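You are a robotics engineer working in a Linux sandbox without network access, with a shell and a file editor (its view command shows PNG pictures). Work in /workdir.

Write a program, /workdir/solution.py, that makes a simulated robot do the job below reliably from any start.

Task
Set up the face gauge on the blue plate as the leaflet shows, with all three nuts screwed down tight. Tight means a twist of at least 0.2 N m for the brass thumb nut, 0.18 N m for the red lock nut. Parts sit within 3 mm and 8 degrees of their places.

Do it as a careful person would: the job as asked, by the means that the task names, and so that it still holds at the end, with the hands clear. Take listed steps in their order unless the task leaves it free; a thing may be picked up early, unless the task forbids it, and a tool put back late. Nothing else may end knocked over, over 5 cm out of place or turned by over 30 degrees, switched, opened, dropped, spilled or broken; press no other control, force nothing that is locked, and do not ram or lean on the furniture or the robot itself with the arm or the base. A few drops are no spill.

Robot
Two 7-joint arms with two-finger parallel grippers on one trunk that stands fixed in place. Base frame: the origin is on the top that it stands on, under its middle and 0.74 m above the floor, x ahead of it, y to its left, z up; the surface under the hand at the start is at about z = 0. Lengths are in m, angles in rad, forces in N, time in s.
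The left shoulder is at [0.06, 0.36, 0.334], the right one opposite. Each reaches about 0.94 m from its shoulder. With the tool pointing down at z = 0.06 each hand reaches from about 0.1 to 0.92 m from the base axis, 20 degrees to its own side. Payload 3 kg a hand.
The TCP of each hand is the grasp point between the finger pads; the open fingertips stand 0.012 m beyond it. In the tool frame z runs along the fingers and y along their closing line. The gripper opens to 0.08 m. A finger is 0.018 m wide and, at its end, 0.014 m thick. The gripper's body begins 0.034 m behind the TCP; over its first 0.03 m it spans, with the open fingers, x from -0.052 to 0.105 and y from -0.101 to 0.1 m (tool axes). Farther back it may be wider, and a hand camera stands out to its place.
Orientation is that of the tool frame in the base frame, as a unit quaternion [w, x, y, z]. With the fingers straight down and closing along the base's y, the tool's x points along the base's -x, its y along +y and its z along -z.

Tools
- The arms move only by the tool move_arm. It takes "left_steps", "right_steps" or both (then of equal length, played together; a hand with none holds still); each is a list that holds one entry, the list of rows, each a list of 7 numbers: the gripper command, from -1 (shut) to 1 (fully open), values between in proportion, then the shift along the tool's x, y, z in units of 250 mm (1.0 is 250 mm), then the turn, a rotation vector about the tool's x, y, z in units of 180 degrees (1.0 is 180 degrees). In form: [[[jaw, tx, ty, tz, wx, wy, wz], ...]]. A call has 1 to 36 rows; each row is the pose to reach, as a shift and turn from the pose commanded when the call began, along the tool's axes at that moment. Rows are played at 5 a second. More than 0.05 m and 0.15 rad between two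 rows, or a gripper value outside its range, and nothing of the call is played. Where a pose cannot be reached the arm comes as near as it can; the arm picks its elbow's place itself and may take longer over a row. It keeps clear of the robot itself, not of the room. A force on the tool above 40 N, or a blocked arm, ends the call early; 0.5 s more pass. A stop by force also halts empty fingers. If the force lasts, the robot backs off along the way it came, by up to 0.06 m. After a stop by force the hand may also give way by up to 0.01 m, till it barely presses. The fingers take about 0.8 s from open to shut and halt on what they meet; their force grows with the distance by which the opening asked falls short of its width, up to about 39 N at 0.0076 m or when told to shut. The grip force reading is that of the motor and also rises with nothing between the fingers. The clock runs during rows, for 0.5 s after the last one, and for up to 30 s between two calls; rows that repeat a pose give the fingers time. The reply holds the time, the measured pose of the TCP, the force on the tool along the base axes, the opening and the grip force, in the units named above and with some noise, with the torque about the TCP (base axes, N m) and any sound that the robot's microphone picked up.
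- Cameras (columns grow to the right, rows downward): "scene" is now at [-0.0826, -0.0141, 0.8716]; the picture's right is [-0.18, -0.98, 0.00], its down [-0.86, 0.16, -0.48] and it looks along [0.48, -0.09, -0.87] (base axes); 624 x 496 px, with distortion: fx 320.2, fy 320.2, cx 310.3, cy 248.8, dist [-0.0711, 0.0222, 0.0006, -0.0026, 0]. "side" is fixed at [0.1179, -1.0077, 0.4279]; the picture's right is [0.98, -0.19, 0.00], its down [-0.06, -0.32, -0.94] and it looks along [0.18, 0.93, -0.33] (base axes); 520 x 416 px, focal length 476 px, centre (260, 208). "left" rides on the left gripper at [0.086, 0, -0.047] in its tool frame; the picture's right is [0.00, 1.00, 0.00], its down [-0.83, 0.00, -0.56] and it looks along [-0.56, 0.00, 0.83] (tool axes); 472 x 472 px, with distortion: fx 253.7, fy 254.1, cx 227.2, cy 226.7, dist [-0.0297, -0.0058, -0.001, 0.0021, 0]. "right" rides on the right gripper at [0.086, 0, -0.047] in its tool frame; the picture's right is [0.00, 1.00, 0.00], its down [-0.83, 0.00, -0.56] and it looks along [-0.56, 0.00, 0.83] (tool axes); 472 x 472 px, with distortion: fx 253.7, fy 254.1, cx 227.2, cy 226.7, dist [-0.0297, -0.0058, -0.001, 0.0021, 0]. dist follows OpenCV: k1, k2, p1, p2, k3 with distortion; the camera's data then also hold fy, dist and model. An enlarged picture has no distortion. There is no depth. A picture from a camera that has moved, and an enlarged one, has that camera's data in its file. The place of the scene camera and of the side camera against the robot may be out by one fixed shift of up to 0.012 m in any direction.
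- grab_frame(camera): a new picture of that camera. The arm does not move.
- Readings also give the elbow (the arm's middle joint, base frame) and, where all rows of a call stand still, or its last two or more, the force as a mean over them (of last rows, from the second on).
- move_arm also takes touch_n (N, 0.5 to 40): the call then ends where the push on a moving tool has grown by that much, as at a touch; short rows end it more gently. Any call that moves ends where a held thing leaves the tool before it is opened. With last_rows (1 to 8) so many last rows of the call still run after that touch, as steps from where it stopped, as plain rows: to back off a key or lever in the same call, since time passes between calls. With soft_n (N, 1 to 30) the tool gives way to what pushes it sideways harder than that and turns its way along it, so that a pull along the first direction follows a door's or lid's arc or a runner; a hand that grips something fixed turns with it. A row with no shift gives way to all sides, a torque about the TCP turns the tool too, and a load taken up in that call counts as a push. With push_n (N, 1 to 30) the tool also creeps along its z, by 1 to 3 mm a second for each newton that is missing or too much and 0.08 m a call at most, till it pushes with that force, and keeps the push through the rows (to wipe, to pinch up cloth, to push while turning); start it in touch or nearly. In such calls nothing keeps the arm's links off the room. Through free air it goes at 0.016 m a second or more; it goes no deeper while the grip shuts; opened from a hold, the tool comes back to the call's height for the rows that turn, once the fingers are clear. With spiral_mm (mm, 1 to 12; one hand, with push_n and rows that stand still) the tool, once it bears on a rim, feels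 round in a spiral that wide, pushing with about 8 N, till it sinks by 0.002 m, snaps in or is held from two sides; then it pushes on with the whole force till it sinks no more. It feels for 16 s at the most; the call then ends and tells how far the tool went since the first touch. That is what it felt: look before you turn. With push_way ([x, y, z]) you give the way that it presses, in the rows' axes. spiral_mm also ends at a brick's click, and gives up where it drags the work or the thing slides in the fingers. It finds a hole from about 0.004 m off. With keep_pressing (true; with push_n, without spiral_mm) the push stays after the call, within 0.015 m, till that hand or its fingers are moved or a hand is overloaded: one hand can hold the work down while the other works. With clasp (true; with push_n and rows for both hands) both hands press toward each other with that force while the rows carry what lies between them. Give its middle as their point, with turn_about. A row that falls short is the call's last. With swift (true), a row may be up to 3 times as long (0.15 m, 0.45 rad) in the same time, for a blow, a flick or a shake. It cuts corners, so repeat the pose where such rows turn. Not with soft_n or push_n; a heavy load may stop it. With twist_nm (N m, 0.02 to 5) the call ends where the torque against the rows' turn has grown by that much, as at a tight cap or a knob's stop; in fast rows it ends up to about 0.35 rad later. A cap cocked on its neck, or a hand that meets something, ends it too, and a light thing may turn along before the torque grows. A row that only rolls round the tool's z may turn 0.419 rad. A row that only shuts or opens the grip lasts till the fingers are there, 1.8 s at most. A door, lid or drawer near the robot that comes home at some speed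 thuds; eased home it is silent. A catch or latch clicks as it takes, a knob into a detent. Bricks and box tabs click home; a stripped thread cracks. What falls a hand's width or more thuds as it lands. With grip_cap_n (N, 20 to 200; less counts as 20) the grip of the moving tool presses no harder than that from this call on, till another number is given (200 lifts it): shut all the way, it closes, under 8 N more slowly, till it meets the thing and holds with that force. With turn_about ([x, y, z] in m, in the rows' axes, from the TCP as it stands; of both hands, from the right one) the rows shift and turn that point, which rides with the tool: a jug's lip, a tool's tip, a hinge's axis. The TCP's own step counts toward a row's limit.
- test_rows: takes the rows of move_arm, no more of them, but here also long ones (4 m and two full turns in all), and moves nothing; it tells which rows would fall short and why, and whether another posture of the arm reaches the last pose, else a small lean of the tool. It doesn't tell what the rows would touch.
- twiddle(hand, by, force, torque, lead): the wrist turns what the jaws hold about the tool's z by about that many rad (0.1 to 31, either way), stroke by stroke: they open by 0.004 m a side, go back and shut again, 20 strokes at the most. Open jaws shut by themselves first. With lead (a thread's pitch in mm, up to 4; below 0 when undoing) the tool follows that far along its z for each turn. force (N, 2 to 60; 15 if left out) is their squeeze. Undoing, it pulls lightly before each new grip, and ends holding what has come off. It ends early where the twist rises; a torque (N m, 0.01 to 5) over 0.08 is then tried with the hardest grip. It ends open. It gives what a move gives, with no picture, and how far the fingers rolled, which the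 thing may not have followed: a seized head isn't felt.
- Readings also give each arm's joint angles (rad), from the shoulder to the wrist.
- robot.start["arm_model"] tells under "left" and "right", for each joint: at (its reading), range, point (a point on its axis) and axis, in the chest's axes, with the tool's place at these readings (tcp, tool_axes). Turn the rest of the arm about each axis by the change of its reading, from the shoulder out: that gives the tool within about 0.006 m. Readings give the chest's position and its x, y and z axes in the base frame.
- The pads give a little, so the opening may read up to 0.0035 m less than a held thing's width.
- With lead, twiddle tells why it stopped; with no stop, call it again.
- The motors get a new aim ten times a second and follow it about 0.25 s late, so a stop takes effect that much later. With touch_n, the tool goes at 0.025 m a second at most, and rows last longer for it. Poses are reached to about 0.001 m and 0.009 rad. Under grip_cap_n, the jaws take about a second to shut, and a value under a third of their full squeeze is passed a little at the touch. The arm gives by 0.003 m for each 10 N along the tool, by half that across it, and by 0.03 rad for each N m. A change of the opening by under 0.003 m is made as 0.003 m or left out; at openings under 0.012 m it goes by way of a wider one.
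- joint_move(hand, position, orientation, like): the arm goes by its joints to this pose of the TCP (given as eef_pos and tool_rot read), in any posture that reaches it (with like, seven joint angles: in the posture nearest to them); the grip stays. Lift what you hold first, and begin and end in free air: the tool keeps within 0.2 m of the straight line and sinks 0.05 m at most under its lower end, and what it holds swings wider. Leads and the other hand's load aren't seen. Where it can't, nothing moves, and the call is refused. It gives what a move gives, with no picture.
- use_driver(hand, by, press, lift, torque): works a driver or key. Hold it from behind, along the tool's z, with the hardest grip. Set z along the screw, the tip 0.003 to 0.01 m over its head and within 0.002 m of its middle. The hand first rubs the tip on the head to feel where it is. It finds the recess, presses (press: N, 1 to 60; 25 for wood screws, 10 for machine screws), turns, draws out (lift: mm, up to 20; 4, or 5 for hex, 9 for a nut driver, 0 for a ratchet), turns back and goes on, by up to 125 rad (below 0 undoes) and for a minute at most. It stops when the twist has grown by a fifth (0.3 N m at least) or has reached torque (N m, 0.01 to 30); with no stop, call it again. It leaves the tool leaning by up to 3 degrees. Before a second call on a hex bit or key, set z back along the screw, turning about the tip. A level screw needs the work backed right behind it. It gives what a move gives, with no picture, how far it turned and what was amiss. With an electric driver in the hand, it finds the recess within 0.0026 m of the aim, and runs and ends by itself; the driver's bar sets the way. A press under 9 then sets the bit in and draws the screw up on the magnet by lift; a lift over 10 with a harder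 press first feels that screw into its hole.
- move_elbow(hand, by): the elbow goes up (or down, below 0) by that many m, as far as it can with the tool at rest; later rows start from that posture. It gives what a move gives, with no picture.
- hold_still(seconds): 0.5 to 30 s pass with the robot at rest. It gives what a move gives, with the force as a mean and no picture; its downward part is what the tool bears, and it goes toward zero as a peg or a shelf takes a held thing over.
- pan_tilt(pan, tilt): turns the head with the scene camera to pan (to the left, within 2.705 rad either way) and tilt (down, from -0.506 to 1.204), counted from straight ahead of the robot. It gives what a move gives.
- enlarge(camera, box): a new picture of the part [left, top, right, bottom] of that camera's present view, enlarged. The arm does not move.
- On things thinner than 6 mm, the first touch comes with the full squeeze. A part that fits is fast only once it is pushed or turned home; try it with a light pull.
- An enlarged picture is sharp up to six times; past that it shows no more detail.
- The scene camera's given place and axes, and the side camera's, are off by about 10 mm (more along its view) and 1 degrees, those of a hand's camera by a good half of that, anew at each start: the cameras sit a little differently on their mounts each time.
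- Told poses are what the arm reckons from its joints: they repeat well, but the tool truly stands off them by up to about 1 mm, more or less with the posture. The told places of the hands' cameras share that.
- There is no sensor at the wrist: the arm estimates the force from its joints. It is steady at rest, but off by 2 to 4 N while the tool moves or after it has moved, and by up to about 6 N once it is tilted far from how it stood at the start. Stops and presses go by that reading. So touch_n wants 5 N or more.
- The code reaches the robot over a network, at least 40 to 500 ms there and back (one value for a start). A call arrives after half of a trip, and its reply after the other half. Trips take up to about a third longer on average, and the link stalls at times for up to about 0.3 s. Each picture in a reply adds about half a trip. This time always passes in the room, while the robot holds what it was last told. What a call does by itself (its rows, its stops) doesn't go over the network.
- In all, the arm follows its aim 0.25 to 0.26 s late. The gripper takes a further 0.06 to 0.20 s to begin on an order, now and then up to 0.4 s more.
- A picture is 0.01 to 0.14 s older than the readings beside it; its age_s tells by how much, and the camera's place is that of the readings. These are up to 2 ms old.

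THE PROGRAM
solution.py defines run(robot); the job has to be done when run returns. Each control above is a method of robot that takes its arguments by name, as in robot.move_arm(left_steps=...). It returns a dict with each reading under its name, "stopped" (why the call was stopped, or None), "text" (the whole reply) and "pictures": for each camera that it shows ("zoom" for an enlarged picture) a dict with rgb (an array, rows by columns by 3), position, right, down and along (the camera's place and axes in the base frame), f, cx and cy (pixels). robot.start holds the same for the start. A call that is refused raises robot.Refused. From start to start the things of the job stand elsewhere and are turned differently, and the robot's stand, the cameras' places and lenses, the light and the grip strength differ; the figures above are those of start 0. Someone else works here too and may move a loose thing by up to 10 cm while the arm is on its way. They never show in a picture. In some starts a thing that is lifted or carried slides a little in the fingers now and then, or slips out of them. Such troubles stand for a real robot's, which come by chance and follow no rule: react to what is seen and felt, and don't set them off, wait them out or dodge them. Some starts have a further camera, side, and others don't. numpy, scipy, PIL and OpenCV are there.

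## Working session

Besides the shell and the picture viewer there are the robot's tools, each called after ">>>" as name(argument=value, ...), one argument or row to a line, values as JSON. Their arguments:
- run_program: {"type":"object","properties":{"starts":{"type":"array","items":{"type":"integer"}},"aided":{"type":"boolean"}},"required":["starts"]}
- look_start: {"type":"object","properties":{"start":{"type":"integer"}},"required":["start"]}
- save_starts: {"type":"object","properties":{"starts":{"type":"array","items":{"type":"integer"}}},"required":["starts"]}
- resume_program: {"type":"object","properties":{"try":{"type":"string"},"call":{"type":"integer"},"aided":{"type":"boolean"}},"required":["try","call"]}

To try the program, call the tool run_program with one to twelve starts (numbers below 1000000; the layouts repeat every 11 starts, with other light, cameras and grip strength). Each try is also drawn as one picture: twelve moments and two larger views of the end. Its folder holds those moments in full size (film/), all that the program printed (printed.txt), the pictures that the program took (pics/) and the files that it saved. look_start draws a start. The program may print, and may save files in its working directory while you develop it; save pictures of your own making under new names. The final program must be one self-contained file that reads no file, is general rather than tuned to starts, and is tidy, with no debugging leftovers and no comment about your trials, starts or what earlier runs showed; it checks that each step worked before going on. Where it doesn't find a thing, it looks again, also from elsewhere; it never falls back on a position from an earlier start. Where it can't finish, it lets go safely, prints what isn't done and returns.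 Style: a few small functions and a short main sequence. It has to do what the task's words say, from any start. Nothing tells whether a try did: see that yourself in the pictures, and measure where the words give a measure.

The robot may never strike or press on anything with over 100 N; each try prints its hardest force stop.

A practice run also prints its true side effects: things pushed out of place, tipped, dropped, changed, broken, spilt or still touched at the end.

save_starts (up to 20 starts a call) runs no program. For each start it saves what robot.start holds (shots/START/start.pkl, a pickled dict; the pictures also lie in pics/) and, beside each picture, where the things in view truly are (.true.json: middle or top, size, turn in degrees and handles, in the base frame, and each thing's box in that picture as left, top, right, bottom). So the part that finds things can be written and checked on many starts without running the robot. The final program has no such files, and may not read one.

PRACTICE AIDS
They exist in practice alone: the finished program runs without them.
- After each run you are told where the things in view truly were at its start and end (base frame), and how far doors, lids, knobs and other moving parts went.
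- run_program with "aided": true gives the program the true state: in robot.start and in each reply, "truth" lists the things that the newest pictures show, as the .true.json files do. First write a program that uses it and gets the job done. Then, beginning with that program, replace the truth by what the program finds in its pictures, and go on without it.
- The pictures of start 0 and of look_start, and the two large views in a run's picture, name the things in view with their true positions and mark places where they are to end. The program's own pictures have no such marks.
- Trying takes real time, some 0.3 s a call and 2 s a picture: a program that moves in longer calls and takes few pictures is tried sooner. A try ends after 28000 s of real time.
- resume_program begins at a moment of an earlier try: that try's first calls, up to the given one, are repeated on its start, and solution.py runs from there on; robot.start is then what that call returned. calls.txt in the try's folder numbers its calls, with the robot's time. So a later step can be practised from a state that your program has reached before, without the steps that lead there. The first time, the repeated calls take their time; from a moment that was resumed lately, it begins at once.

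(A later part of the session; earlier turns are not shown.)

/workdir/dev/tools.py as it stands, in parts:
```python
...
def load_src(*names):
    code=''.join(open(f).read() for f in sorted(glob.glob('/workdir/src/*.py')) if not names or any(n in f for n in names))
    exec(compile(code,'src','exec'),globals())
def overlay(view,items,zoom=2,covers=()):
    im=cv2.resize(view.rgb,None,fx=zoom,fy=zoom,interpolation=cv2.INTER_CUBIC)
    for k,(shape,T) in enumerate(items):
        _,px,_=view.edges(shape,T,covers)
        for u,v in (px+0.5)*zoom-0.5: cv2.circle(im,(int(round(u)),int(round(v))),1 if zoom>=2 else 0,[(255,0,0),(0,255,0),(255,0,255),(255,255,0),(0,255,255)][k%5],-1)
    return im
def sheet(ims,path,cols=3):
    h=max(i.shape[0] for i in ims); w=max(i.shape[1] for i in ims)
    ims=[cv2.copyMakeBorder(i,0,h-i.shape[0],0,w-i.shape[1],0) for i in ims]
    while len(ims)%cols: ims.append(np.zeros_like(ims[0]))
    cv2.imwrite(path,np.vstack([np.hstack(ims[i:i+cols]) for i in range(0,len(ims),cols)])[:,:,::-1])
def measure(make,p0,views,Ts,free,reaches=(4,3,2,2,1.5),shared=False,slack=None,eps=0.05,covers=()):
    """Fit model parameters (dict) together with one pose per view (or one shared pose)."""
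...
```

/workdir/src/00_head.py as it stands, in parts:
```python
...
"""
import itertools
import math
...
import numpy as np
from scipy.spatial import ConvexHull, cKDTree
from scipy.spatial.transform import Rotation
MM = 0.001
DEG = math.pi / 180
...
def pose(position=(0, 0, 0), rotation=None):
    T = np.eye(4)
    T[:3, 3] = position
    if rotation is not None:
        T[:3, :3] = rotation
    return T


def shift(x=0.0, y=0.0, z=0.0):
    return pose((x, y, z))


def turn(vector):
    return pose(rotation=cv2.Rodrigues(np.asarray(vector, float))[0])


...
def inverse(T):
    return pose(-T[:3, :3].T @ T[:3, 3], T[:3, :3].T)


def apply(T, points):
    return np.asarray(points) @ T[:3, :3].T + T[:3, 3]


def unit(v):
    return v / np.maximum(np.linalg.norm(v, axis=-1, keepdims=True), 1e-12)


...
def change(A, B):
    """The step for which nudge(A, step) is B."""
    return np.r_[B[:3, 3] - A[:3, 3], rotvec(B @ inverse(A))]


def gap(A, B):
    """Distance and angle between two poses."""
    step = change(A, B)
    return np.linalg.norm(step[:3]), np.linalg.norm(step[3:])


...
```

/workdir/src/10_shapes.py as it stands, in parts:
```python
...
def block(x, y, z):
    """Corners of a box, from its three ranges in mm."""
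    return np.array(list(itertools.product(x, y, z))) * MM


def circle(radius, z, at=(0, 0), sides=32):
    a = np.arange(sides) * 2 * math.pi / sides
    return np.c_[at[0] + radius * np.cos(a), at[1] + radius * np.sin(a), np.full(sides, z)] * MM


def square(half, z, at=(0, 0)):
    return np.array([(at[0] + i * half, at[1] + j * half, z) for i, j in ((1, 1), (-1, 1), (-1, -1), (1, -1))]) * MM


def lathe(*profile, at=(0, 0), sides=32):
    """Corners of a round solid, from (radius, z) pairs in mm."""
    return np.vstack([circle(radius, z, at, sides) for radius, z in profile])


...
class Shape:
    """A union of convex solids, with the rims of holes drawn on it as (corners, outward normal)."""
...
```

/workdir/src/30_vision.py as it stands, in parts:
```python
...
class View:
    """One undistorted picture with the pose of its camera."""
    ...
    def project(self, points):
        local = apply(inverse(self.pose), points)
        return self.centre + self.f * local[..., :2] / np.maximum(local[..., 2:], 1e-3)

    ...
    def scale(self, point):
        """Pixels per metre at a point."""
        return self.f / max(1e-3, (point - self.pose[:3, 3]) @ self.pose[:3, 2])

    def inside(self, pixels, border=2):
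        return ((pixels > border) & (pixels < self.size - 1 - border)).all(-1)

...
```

```bash
cd /workdir
cat > src/20_models.py <<'EOF'


# The plate's frame is on its top face at the centre hole, x toward the square socket.
BUTTON_HOLES = [(19.5 * math.cos(a), 19.5 * math.sin(a)) for a in (0, 120 * DEG, -120 * DEG)]
STUDS, PINS, SOCKET = [(0, 50), (0, -50)], [(0, 70), (0, -70)], (77, 0)
PLATE_TOP = 22 * MM
PLATE = Shape([block((-44.85, 99.75), (-94.7, 94.7), (-21.8, 0))]
              + [lathe((4, 0), (4, 49.9), (2.7, 51.4), at=at, sides=16) for at in STUDS]
              + [lathe((2.95, 0), (2.95, 38.8), (1.9, 40), at=at, sides=16) for at in PINS]
              + [circle(4.5, 0, at, 6).tolist() + circle(4.5, 3, at, 6).tolist()
                 for at in ()],
              [(circle(6.06, 0), Z), (square(6.12, 0, SOCKET), Z)] + [(circle(4.07, 0, at), Z) for at in BUTTON_HOLES],
              spacing=4 * MM)

# The robot's mast and the foot of an arm, in the base frame and in the arm's own.
MAST = Shape([lathe((48, 0), (48, 65)), block((-75, 65), (-28, 28), (60, 135)),
              np.vstack([circle(22, 130), circle(22, 900, (-60, 0))])], step=0.02, spacing=0.01)
FOOT = Shape([np.vstack([circle(72, 0), circle(62, 140), block((-155, -60), (-95, 95), (0, 15)),
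                         block((-125, -60), (-60, 60), (15, 125))])], step=0.02, spacing=0.01)


def hand_boxes(opening):
    """The boxes (low and high corner, tool frame) that make up a hand; the first two are the pads."""
    half = opening / MM / 2
    fingers = [((-9, half, -7), (9, half + 14.5, 12)), ((-10, half + 7, -20), (10, half + 24, -7)),
               ((-10.5, half + 10, -34), (10.5, half + 27, -20))]
    pairs = [box for low, high in fingers
             for box in ((low, high), ((low[0], -high[1], low[2]), (high[0], -low[1], high[2])))]
    body = [((-21, -101, -55), (21, 101, -34)), ((-30, -103, -105), (30, 103, -55)),
            ((-48, -48, -150), (48, 48, -100)), ((-32, -100, -140), (32, 100, -100)),
            ((-52, -30, -80), (-25, 30, -40)), ((74, -13, -75), (106, 13, -38)), ((25, -6, -100), (80, 6, -58))]
    return np.array(pairs + body) * MM
EOF
cat > src/40_arms.py <<'EOF'


# ---------------------------------------------------------------- kinematics

# The right arm in modified Denavit-Hartenberg form (a, d, sign of the twist); the left is its mirror image.
LINKS = ((0, 0.333, 0), (0, 0, -1), (0, 0.316, 1), (0.0825, 0, 1), (-0.0825, 0.384, -1), (0, 0, 1), (0.088, 0, 1))
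JOINT_SIGN = np.array([1, 1, 1, -1, 1, -1, 1])
JOINT_ZERO = np.array([0, 0, 0, 0, 0, math.pi, math.pi / 4])
FLANGE_TO_TOOL = shift(z=0.207) @ turn(135 * DEG * Z)
# Balls that cover the links: link, centre in its frame, radius.
BALLS = np.array([
    (0, 0, 0, -.19, .06), (0, 0, 0, -.13, .06), (0, 0, -.03, -.07, .06), (0, 0, -.06, 0, .06),
    (1, 0, 0, .06, .06), (1, 0, 0, 0, .06), (1, 0, -.07, .03, .06), (1, 0, -.13, 0, .06), (1, 0, -.19, 0, .06),
    (2, 0, 0, -.06, .06), (2, .04, .02, -.03, .06), (2, .0825, .055, 0, .058),
    (3, 0, 0, .055, .058), (3, 0, 0, 0, .058), (3, -.04, .04, .02, .058), (3, -.0825, .1, 0, .058),
    (4, 0, 0, -.22, .058), (4, 0, .05, -.18, .045), (4, 0, .08, -.13, .035), (4, 0, .085, -.07, .035),
    (4, 0, .075, 0, .055), (5, 0, 0, 0, .052), (5, .045, 0, 0, .05), (5, .088, .035, 0, .047),
    (5, .088, -.01, 0, .05), (6, 0, 0, .07, .048)])
BALL_LINK, BALL_RADIUS = BALLS[:, 0].astype(int), BALLS[:, 4]
# Balls that cover a hand, for keeping the two arms apart: centre in the tool frame, radius.
HAND_BALLS = np.array([(0, y, z, r) for y in (-.07, -.025, .025, .07) for z, r in ((-.06, .036), (-.105, .042))]
                      + [(.09, 0, -.056, .022), (.055, 0, -.08, .02), (-.04, 0, -.06, .028), (0, 0, -.008, .022)])


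def link_frames(joints):
    """Frames of the seven links and the tool, on the foot of a right arm, for rows of joint readings."""
    angles = np.atleast_2d(joints) * JOINT_SIGN + JOINT_ZERO
    frames, T = [], np.eye(4)
    for theta, (a, d, twist) in zip(angles.T, LINKS):
        spin = np.tile(np.eye(4), (len(theta), 1, 1))
        spin[:, :3, :3] = spins(theta)
        T = T @ (shift(x=a) @ turn(twist * math.pi / 2 * X) @ shift(z=d)) @ spin
        frames.append(T)
    return np.stack(frames + [T @ FLANGE_TO_TOOL], 1)


def spins(angles):
    c, s, zero = np.cos(angles), np.sin(angles), np.zeros_like(angles)
    return np.stack([c, -s, zero, s, c, zero, zero, zero, zero + 1], -1).reshape(-1, 3, 3)


def solve_joints(T):
    """Joint readings (rows) that put the tool of a right arm at T, over the range of the last joint."""
    quarter = turn(math.pi / 2 * X)[:3, :3]
    flange, q7 = T @ inverse(FLANGE_TO_TOOL), np.linspace(-2.8, 2.8, 113)
    R6 = flange[:3, :3] @ spins(-q7) @ quarter.T
    v = np.einsum("nji,nj->ni", R6, 0.333 * Z - flange[:3, 3] + 0.088 * R6[:, :, 0])
    upper, fore = math.hypot(0.316, 0.0825), math.hypot(0.384, 0.0825)
    with np.errstate(invalid="ignore"):
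        q4 = np.arccos((upper ** 2 + fore ** 2 - (v * v).sum(1)) / (2 * upper * fore))
        q4 += math.atan2(0.316, 0.0825) + math.atan2(0.384, 0.0825) - 2 * math.pi
        side = np.sign(0.0825 - 0.0825 * np.cos(q4) - 0.316 * np.sin(q4))
        span = np.arccos((0.0825 * np.sin(q4) - 0.316 * np.cos(q4) - 0.384) / np.hypot(v[:, 0], v[:, 1]))
    rows = []
    for bend in (1, -1):
        q6 = (np.arctan2(v[:, 0], v[:, 1]) + bend * span) % (2 * math.pi)
        q5 = np.arctan2(side * v[:, 2], side * (v[:, 0] * np.cos(q6) - v[:, 1] * np.sin(q6)))
        R3 = R6 @ spins(-q6) @ quarter.T @ spins(-q5) @ quarter @ spins(-q4) @ quarter.T
        for lean in (1, -1):
            rows.append(np.c_[np.arctan2(lean * R3[:, 1, 2], lean * R3[:, 0, 2]), lean * np.arccos(R3[:, 2, 2].clip(-1, 1)),
                              np.arctan2(lean * R3[:, 2, 1], -lean * R3[:, 2, 0]), q4, q5, q6, q7])
    rows = np.vstack(rows)
    return (rows[np.isfinite(rows).all(1)] - JOINT_ZERO) * JOINT_SIGN


def box_distance(points, boxes):
    """The least distance from any of the points to each box; zero or less inside."""
    if not len(points):
        return np.ones(len(boxes))
    points, boxes = points.astype(np.float32).T[:, None], boxes.astype(np.float32).T[..., None]
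    beyond = np.maximum(boxes[:, 0] - points, points - boxes[:, 1])
    outside = np.square(np.maximum(beyond, 0)).sum(0)
    return (np.sqrt(outside) + np.minimum(beyond.max(0), 0)).min(1)


def box_corners(boxes):
    return np.array([list(itertools.product(*box.T)) for box in boxes])


# ---------------------------------------------------------------- the arms

DOWN = turn(math.pi * Y)
LENS_AXIS = unit(np.array([-0.562, 0, 0.827]))
LENS = pose((0.0857, 0, -0.0473), np.c_[Y, np.cross(LENS_AXIS, Y), LENS_AXIS])
WIDE_OPEN, SHUT = 0.08, 0.0


class Arm:
    """One arm with its hand and camera: what it can reach, and its plain moves."""

    def __init__(self, robot, name):
        self.robot, self.name = robot, name
        model = robot.start["arm_model"][name]
        self.side = 1 if name == "left" else -1
        self.mirror = np.diag([1, -self.side, 1, 1])
        self.foot = shift(*np.add(robot.start["chest position"], model["point"][0]) - 0.333 * Z)
        self.limits = np.array(model["range"])
        self.mount, self.load, self.jaws = np.eye(4), None, WIDE_OPEN
        self.read(robot.start)

    def read(self, reply):
        w, *xyz = reply[f"{self.name}_tool_rot"]
        self.tool = pose(reply[f"{self.name}_eef_pos"], Rotation.from_quat([*xyz, w]).as_matrix())
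        self.joints = np.array(reply[f"{self.name}_joint angles"])
        self.width = reply[f"{self.name}_width"]
        self.force = np.array(reply[f"{self.name}_contact_force"])
        self.torque = np.array(reply[f"{self.name}_wrist_torque"])
        self.reply = reply
        return reply

    def frames(self, joints):
        return self.foot @ self.mirror @ link_frames(joints) @ self.mirror

    def balls(self, joints):
        """Centres of the balls that cover the links and the hand, for rows of joint readings."""
        frames = self.frames(joints)
        local = np.c_[np.vstack([BALLS[:, 1:4] @ self.mirror[:3, :3], HAND_BALLS[:, :3]]), np.ones(len(ALL_RADII))]
        return np.einsum("nbij,bj->nbi", frames[:, ALL_LINKS, :3], local)

    def slack(self, joints):
        """How far each joint is from the ends of its range."""
        return np.minimum(joints - self.limits[:, 0], self.limits[:, 1] - joints)

    def postures(self, T):
        joints = solve_joints(self.mirror @ inverse(self.foot) @ T @ self.mirror)
        return joints[self.slack(joints).min(1) > 0.02]

    def strain(self, joints):
        """How awkward postures are: near the ends of the joints, or with the elbow and forearm rolled."""
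        cramped = np.square(np.maximum(0.35 - self.slack(joints), 0)).sum(-1)
        return 20 * cramped + np.square(joints) @ [0.05, 0, 0.3, 0, 0.3, 0, 0]

    def follow(self, joints, T):
        """The posture at T that the arm comes to from a posture close by, or None."""
        options = self.postures(T)
        steps = np.linalg.norm(options - joints, axis=1)
        return options[steps.argmin()] if len(options) and steps.min() < 0.9 else None

    def rows(self, targets, jaws=None, pace=0.03, hold=1):
        """Rows of move_arm that take the tool through the targets in straight lines."""
        grip = float(np.clip((self.jaws if jaws is None else jaws) / 0.04 - 1, -1, 1))
        rows, last = [], np.zeros(6)
        for T in targets:
            goal = change(np.eye(4), inverse(self.tool) @ T)
            count = max(1, math.ceil(max(np.linalg.norm((goal - last)[:3]) / pace, np.linalg.norm((goal - last)[3:]) / 0.12)))
            rows += [last + (goal - last) * (i + 1) / count for i in range(count)]
            last = goal
        return [[grip, *(row[:3] / 0.25).tolist(), *(row[3:] / math.pi).tolist()] for row in rows + [last] * hold]

    def play(self, rows, **options):
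        return self.read(self.robot.move_arm(**{f"{self.name}_steps": [rows]}, **options))

    def move(self, *targets, pace=0.03, hold=1, **options):
        """Moves in straight lines; tells whether the arm got through unstopped."""
        return not self.play(self.rows(targets, pace=pace, hold=hold), **options)["stopped"]

    def can_move(self, *targets):
        return "every row" in self.robot.test_rows(**{f"{self.name}_steps": [self.rows(targets, hold=0)]})["text"]

    def settle_at(self, T, tolerance=0.25 * MM):
        for _ in range(3):
            distance, turned = gap(self.tool, T)
            if distance < tolerance and turned < 0.004:
                return
            self.move(T, hold=2)

    def set_jaws(self, opening, **options):
        self.jaws = opening
        self.play(self.rows([self.tool]), **options)

    def jump(self, joints):
        """Goes by the joints to a posture; tells whether the robot took the order and got there."""
        T = self.frames(joints)[0, -1]
        *xyz, w = Rotation.from_matrix(T[:3, :3]).as_quat().tolist()
        try:
            self.read(self.robot.joint_move(hand=self.name, position=T[:3, 3].tolist(), orientation=[w, *xyz],
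                                            like=joints.tolist()))
        except self.robot.Refused as refusal:
            log(self.name, "refused", refusal)  # DEBUG
            return False
        return gap(self.tool, T)[0] < 0.01

    def look(self, points, border=0.01):
        """An enlarged picture of these points by the hand's camera."""
        self.read(self.robot.hold_still(seconds=0.5))
        lens = {**self.robot.start["pictures"][self.name], **camera_data(self.tool @ LENS)}
        box = frame_box(View(self.name, lens, self.mount), points, border)
        picture = self.robot.enlarge(camera=self.name, box=box)["pictures"]["zoom"]
        # The camera's axes are told with more digits than the tool's, so the tool's turn is taken from them.
        self.tool[:3, :3] = View(self.name, picture, self.mount).told[:3, :3] @ LENS[:3, :3].T
        view = View(self.name, {**picture, **camera_data(self.tool @ LENS)}, self.mount)
        view.tool, view.covers = self.tool.copy(), [(fingers(round(self.width, 4)), self.tool.copy())]
        record(view)  # DEBUG
        return view


ALL_LINKS = np.r_[BALL_LINK, np.full(len(HAND_BALLS), 7)]
ALL_RADII = np.r_[BALL_RADIUS, HAND_BALLS[:, 3]]


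@functools.lru_cache(maxsize=64)
def fingers(opening):
    """The two fingers as a shape that hides things from the hand's camera."""
    grown = hand_boxes(opening)[:6] + np.array([[-0.5, 0, -0.5], [0.5, 0, 0.5]]) * MM
    return Shape(list(box_corners(grown)), step=0.02, spacing=0.02)


def camera_data(T):
    return dict(position=T[:3, 3], right=T[:3, 0], down=T[:3, 1], along=T[:3, 2])


def frame_box(view, points, border):
    """The box of a whole picture that shows these points with a border round them."""
    points = np.reshape(points, (-1, 3))
    pixels = view.project(points)
    low, high = pixels.min(0), pixels.max(0)
    share = np.clip(((high - low + 2 * border * view.scale(points.mean(0))) / view.size).max(), 1 / 6, 1)
    corner = np.clip((low + high - share * view.size) / 2, 0, (1 - share) * view.size)
    return [int(edge) for edge in np.r_[corner, corner + share * view.size]]
EOF
sed -i 's/^import itertools/import functools\nimport itertools/' src/00_head.py
cat > src/50_world.py <<'EOF'


# ---------------------------------------------------------------- keeping clear

class Obstacles:
    """The table, a cloud of points on everything that stands on it, and the other arm."""

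    def __init__(self, things, other=None):
        self.points = np.vstack([apply(T, shape.cloud) for shape, T in things])
        self.tree = cKDTree(self.points)
        self.other = None if other is None else other.balls(other.joints)[0]

    def hand_gaps(self, T, boxes):
        """How near each box of a hand at T comes to the table or to a point."""
        near = self.points[self.tree.query_ball_point(apply(T, (0.01, 0, -0.06)), 0.165, return_sorted=False)]
        lowest = T[2, 3] + np.minimum(boxes[:, 0] * T[2, :3], boxes[:, 1] * T[2, :3]).sum(1)
        near = apply(inverse(T), near)
        near = near[near[:, 2] < boxes[:, 1, 2].max() + 0.03]
        return np.minimum(box_distance(near, boxes), np.where(np.arange(len(boxes)) < 2, lowest + 1.5 * MM, lowest))

    def arm_gaps(self, arm, joints, hands=True):
        """How near the arm comes to anything, the other arm and itself too, for rows of postures."""
        balls = arm.balls(joints)
        outer = (ALL_LINKS >= 2) & (ALL_LINKS < 7)
        reach = np.minimum(self.tree.query(balls[:, outer], distance_upper_bound=0.15)[0], balls[:, outer, 2])
        gaps = [(reach - ALL_RADII[outer]).min(1),
                ball_gaps(balls[:, ALL_LINKS >= 5], ALL_RADII[ALL_LINKS >= 5], balls[:, ALL_LINKS < 2], ALL_RADII[ALL_LINKS < 2])]
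        if self.other is not None:
            mine = np.ones(len(ALL_LINKS), bool) if hands else ALL_LINKS < 7
            gaps.append(ball_gaps(balls[:, mine], ALL_RADII[mine], self.other[None], ALL_RADII))
            gaps.append(ball_gaps(balls, ALL_RADII, self.other[None, ALL_LINKS < 7], ALL_RADII[ALL_LINKS < 7]))
        return np.min(gaps, 0)

    def path_clear(self, arm, start, end, margin=0.03):
        """Whether arm, hand and load keep clear on the straight way between two postures."""
        count = int(np.abs(end - start).max() / 0.06) + 3
        shares = np.linspace(0, 1, count)
        joints = start + np.outer(shares, end - start)
        tools = arm.frames(joints)[:, -1]
        line = tools[0, :3, 3] + np.outer(shares, tools[-1, :3, 3] - tools[0, :3, 3])
        if np.linalg.norm(tools[:, :3, 3] - line, axis=1).max() > 0.19 or tools[:, 2, 3].min() < line[:, 2].min() - 0.04:
            return False
        # Close to its two ends the way may be as narrow as the ends themselves.
        needed = np.minimum(margin, 0.002 + 0.08 * np.abs(end - start).max() * np.minimum(shares, 1 - shares))
        if (self.arm_gaps(arm, joints) < np.minimum(needed, 0.015)).any():
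            return False
        boxes = hand_boxes(max(arm.width, arm.jaws))
        if arm.load:
            corners = apply(arm.load.in_hand, arm.load.shape.corners)
            boxes = np.vstack([boxes, [[corners.min(0), corners.max(0)]]])
        order = np.argsort(np.abs(shares - 0.5))[:-2]
        return all(self.hand_gaps(tools[i], boxes).min() > needed[i] for i in order)

    def posture(self, arm, *poses, hands=True, near=None):
        """Cost and first posture of the easiest clear way through tool poses that follow each other closely."""
        options = arm.postures(poses[-1])
        if not len(options):
            return None
        gaps = self.arm_gaps(arm, options, hands)
        costs = arm.strain(options) + 400 * np.square(np.maximum(0.06 - gaps, 0))
        if near is not None:
            costs += 0.1 * np.square(options - near).sum(1)
        for i in [i for i in np.argsort(costs) if gaps[i] > 0.005][:24:4]:
            joints = options[i]
            for T in poses[-2::-1]:
                joints = arm.follow(joints, T)
                if joints is None or self.arm_gaps(arm, joints, hands)[0] < 0.005:
                    break
            else:
                return costs[i], joints
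        return None


def ball_gaps(centres, radii, others, other_radii):
    return (np.linalg.norm(centres[:, :, None] - others[:, None], axis=-1) - radii[:, None] - other_radii).min((1, 2))


def waypoints(arm, obstacles, goal):
    """Postures that may help on the way to a goal: above its two ends, and out in the open."""
    points = []
    for joints, lift in itertools.product((arm.joints, goal), (0.05, 0.12, 0.22)):
        T = arm.frames(joints)[0, -1]
        found = obstacles.posture(arm, shift(z=lift) @ T, near=joints)
        points += [found[1]] if found else []
    for share, lift in itertools.product((0.35, 0.65), (0.08, 0.2)):
        joints = arm.joints + share * (goal - arm.joints)
        found = obstacles.posture(arm, shift(z=lift) @ arm.frames(joints)[0, -1], near=joints)
        points += [found[1]] if found else []
    for x, y, yaw in itertools.product((0.3, 0.42), (0.1, 0.4), (0, 100 * DEG)):
        found = obstacles.posture(arm, shift(x, arm.side * y, 0.36) @ turn(-arm.side * yaw * Z) @ DOWN)
        points += [found[1]] if found else []
    return points


def route(arm, obstacles, goal, barred=()):
    """The shortest clear chain of postures from where the arm is to the goal, or None."""
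    if not barred and obstacles.path_clear(arm, arm.joints, goal):
        return [goal]
    nodes = [arm.joints, *waypoints(arm, obstacles, goal), goal]
    lengths = np.linalg.norm(np.array(nodes)[:, None] - nodes, axis=-1) + 0.5
    lengths[0, [any(np.allclose(node, posture) for posture in barred) for node in nodes]] = np.inf
    passed = set()
    while True:
        total, before = dijkstra(lengths, indices=0, return_predecessors=True)
        if not np.isfinite(total[-1]):
            return None
        chain = [len(nodes) - 1]
        while chain[0]:
            chain.insert(0, before[chain[0]])
        for leg in zip(chain, chain[1:]):
            if leg not in passed and not obstacles.path_clear(arm, nodes[leg[0]], nodes[leg[1]]):
                lengths[leg] = lengths[leg[::-1]] = np.inf
                break
            passed.add(leg)
        else:
            return [nodes[i] for i in chain[1:]]


def travel(arm, obstacles, goal):
    """Takes the arm through free air to a posture; tells whether it got there."""
    barred = []
    for _ in range(4):
        chain = route(arm, obstacles, goal, barred)
        if chain is None:
            log(arm.name, "no route")  # DEBUG
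            return False
        for joints in chain:
            if not arm.jump(joints):
                barred.append(joints)
                break
            barred = []
        else:
            return True
    return False
EOF
sed -i 's/^from scipy.spatial import/from scipy.sparse.csgraph import dijkstra\nfrom scipy.spatial import/' src/00_head.py
cat > src/05_debug.py <<'EOF'


import pickle, time, os  # DEBUG
T0, RECORD = time.time(), []  # DEBUG
def log(*a):  # DEBUG
    print(f"[{time.time() - T0:4.0f}|{time.process_time():3.0f}]", *[np.round(x, 4).tolist() if isinstance(x, (np.ndarray, float, np.floating)) else x for x in a], flush=True)  # DEBUG
def record(view):  # DEBUG
    RECORD.append(1); view.number = len(RECORD)  # DEBUG
    os.makedirs("views", exist_ok=True)  # DEBUG
    pickle.dump(dict(camera=view.camera, png=cv2.imencode(".png", view.rgb)[1], f=view.f, centre=view.centre, told=view.told, pose=view.pose, tool=getattr(view, "tool", None), width=getattr(view, "width", None)), open(f"view_{view.number:03d}.pkl", "wb"))  # DEBUG
EOF
cat > dev/t2.py <<'EOF'
exec(open('/workdir/dev/tools.py').read()); load_src()
class R: pass
r=R(); r.start=pickle.load(open('shots/0/start.pkl','rb'))
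for n in ('left','right'):
    a=Arm(r,n); print(gap(a.frames(a.joints)[0,-1],a.tool))
    T=shift(0.3,0,0.1)@turn([0.2,0.1,0.5])@DOWN; t=time.time(); q=a.postures(T); print(time.time()-t,len(q),np.abs(a.frames(q)[:,-1]-T).max())
    o=Obstacles([(PLATE,shift(0.3,-0.1,0.022)),(MAST,np.eye(4)),(FOOT,a.foot)],Arm(r,'left' if n=='right' else 'right'))
    t=time.time(); c=o.posture(a,shift(z=0.08)@T,T); print(time.time()-t,c,len(o.points))
    t=time.time(); print(route(a,o,c[1]),time.time()-t)
    t=time.time(); print(o.hand_gaps(T,hand_boxes(0.03)).round(3),time.time()-t)
# overlay mast on old pictures
S=pickle.load(open('runs/006_start0/shots.pkl','rb'))
ims=[]
for s in S[-2:]:
    p=s['pic']; K=np.array([[p['f'],0,p['cx']],[0,p['fy'],p['cy']],[0,0,1]]); p=dict(p,rgb=cv2.undistort(p['rgb'],K,np.array(p['dist'],float)))
    v=View('right',p,np.eye(4)); M=Shape([lathe((48, 0), (48, 65)), block((-75, 65), (-28, 28), (60, 135)), np.vstack([circle(22, 130), circle(22, 900, (-60, 0))])],step=0.004,spacing=0.02)
    F=Shape([np.vstack([circle(72, 0), circle(62, 140), block((-155, -60), (-95, 95), (0, 15)),block((-125, -60), (-60, 60), (15, 125))])], step=0.005, spacing=0.02)
    ims.append(overlay(v,[(M,np.eye(4)),(F,shift(0.06,0.36)),(F,shift(0.06,-0.36))]))
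sheet(ims,'view/a.png',2)
EOF
python3 dev/t2.py
```

```text
(np.float64(0.00041731126114380614), np.float64(0.0017642606241861567))
0.0008234977722167969 47 5.551115123125783e-16
0.008795738220214844 (np.float64(0.041594529619085996), array([0.28328008, 0.01905487, 0.69068368, 2.45011301, 0.01784611,
       0.8966062 , 1.46460184])) 8552
[array([0.28328008, 0.01905487, 0.69068368, 2.45011301, 0.01784611,
       0.8966062 , 1.46460184])] 0.0041425228118896484
[0.052 0.021 0.067 0.028 0.078 0.039 0.051 0.072 0.117 0.113 0.076 0.082
 0.086] 0.00044035911560058594
(np.float64(0.0005046081902371814), np.float64(0.0012151763279242285))
0.0005774497985839844 62 9.020562075079397e-16
0.009426116943359375 (np.float64(0.12865283377255404), array([ 0.518284  , -0.0917155 ,  0.43500817,  2.62719319,  0.46393013,
        0.59506627,  0.06460184])) 8552
[array([ 0.518284  , -0.0917155 ,  0.43500817,  2.62719319,  0.46393013,
        0.59506627,  0.06460184])] 0.002504110336303711
[0.052 0.021 0.067 0.028 0.078 0.039 0.051 0.072 0.117 0.113 0.076 0.082
 0.086] 0.00036454200744628906
```

View /workdir/view/a.png

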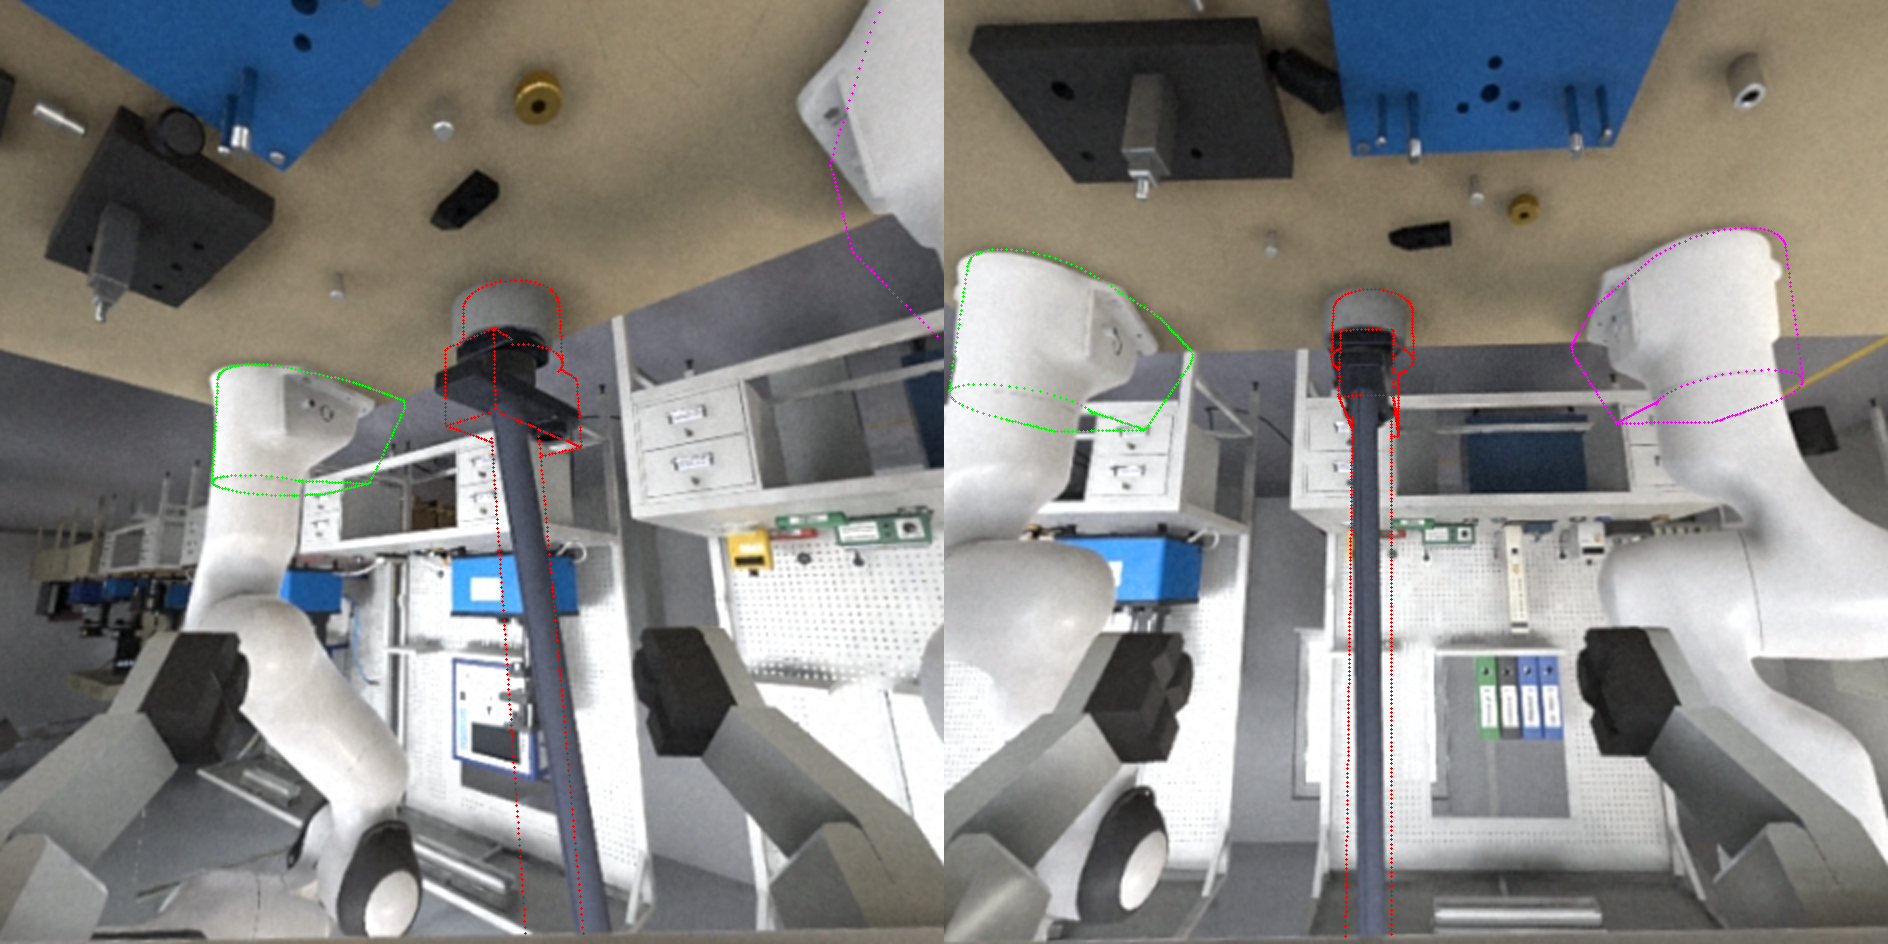

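```bash
cd /workdir && ls -la . src dev runs && wc -l src/*.py dev/*.py
```

```text
.:
total 48
drwxr-xr-x  9 agent agent 4096 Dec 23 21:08 .
drwxr-xr-x 22 root  root  4096 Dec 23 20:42 ..
drwxr-xr-x  2 agent agent 4096 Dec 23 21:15 dev
drwxr-xr-x  2 agent agent 4096 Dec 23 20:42 pics
drwxr-xr-x  7 agent agent 4096 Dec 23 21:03 runs
drwxr-xr-x 19 agent agent 4096 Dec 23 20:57 shots
-rw-r--r--  1 agent agent 7542 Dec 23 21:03 solution.py
drwxr-xr-x  2 agent agent 4096 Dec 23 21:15 src
drwxr-xr-x  3 agent agent 4096 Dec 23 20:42 start0
drwxr-xr-x  2 agent agent 4096 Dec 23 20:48 view

dev:
total 32
drwxr-xr-x 2 agent agent 4096 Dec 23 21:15 .
drwxr-xr-x 9 agent agent 4096 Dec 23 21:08 ..
-rw-r--r-- 1 agent agent 2662 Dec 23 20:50 base0.py
-rw-r--r-- 1 agent agent 3132 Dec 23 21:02 kin0.py
-rw-r--r-- 1 agent agent 3848 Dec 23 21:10 plate_fit.pkl
-rw-r--r-- 1 agent agent 2411 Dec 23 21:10 t1.py
-rw-r--r-- 1 agent agent 1427 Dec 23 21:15 t2.py
-rw-r--r-- 1 agent agent 2621 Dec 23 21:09 tools.py

runs:
total 28
drwxr-xr-x 7 agent agent 4096 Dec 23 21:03 .
drwxr-xr-x 9 agent agent 4096 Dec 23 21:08 ..
drwxr-xr-x 4 agent agent 4096 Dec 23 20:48 002_start0
drwxr-xr-x 4 agent agent 4096 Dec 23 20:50 003_start0
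drwxr-xr-x 4 agent agent 4096 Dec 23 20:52 004_start0
drwxr-xr-x 4 agent agent 4096 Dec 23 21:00 006_start0
drwxr-xr-x 4 agent agent 4096 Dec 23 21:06 007_start1

src:
total 52
drwxr-xr-x 2 agent agent  4096 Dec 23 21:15 .
drwxr-xr-x 9 agent agent  4096 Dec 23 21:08 ..
-rw-r--r-- 1 agent agent  2280 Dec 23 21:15 00_head.py
-rw-r--r-- 1 agent agent   678 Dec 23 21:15 05_debug.py
-rw-r--r-- 1 agent agent  3916 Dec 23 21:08 10_shapes.py
-rw-r--r-- 1 agent agent  2025 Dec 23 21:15 20_models.py
-rw-r--r-- 1 agent agent  6417 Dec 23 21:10 30_vision.py
-rw-r--r-- 1 agent agent 11111 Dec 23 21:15 40_arms.py
-rw-r--r-- 1 agent agent  6605 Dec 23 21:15 50_world.py
   89 src/00_head.py
   10 src/05_debug.py
   88 src/10_shapes.py
   32 src/20_models.py
  129 src/30_vision.py
  219 src/40_arms.py
  134 src/50_world.py
   50 dev/base0.py
   57 dev/kin0.py
   35 dev/t1.py
   19 dev/t2.py
   41 dev/tools.py
  903 total
```

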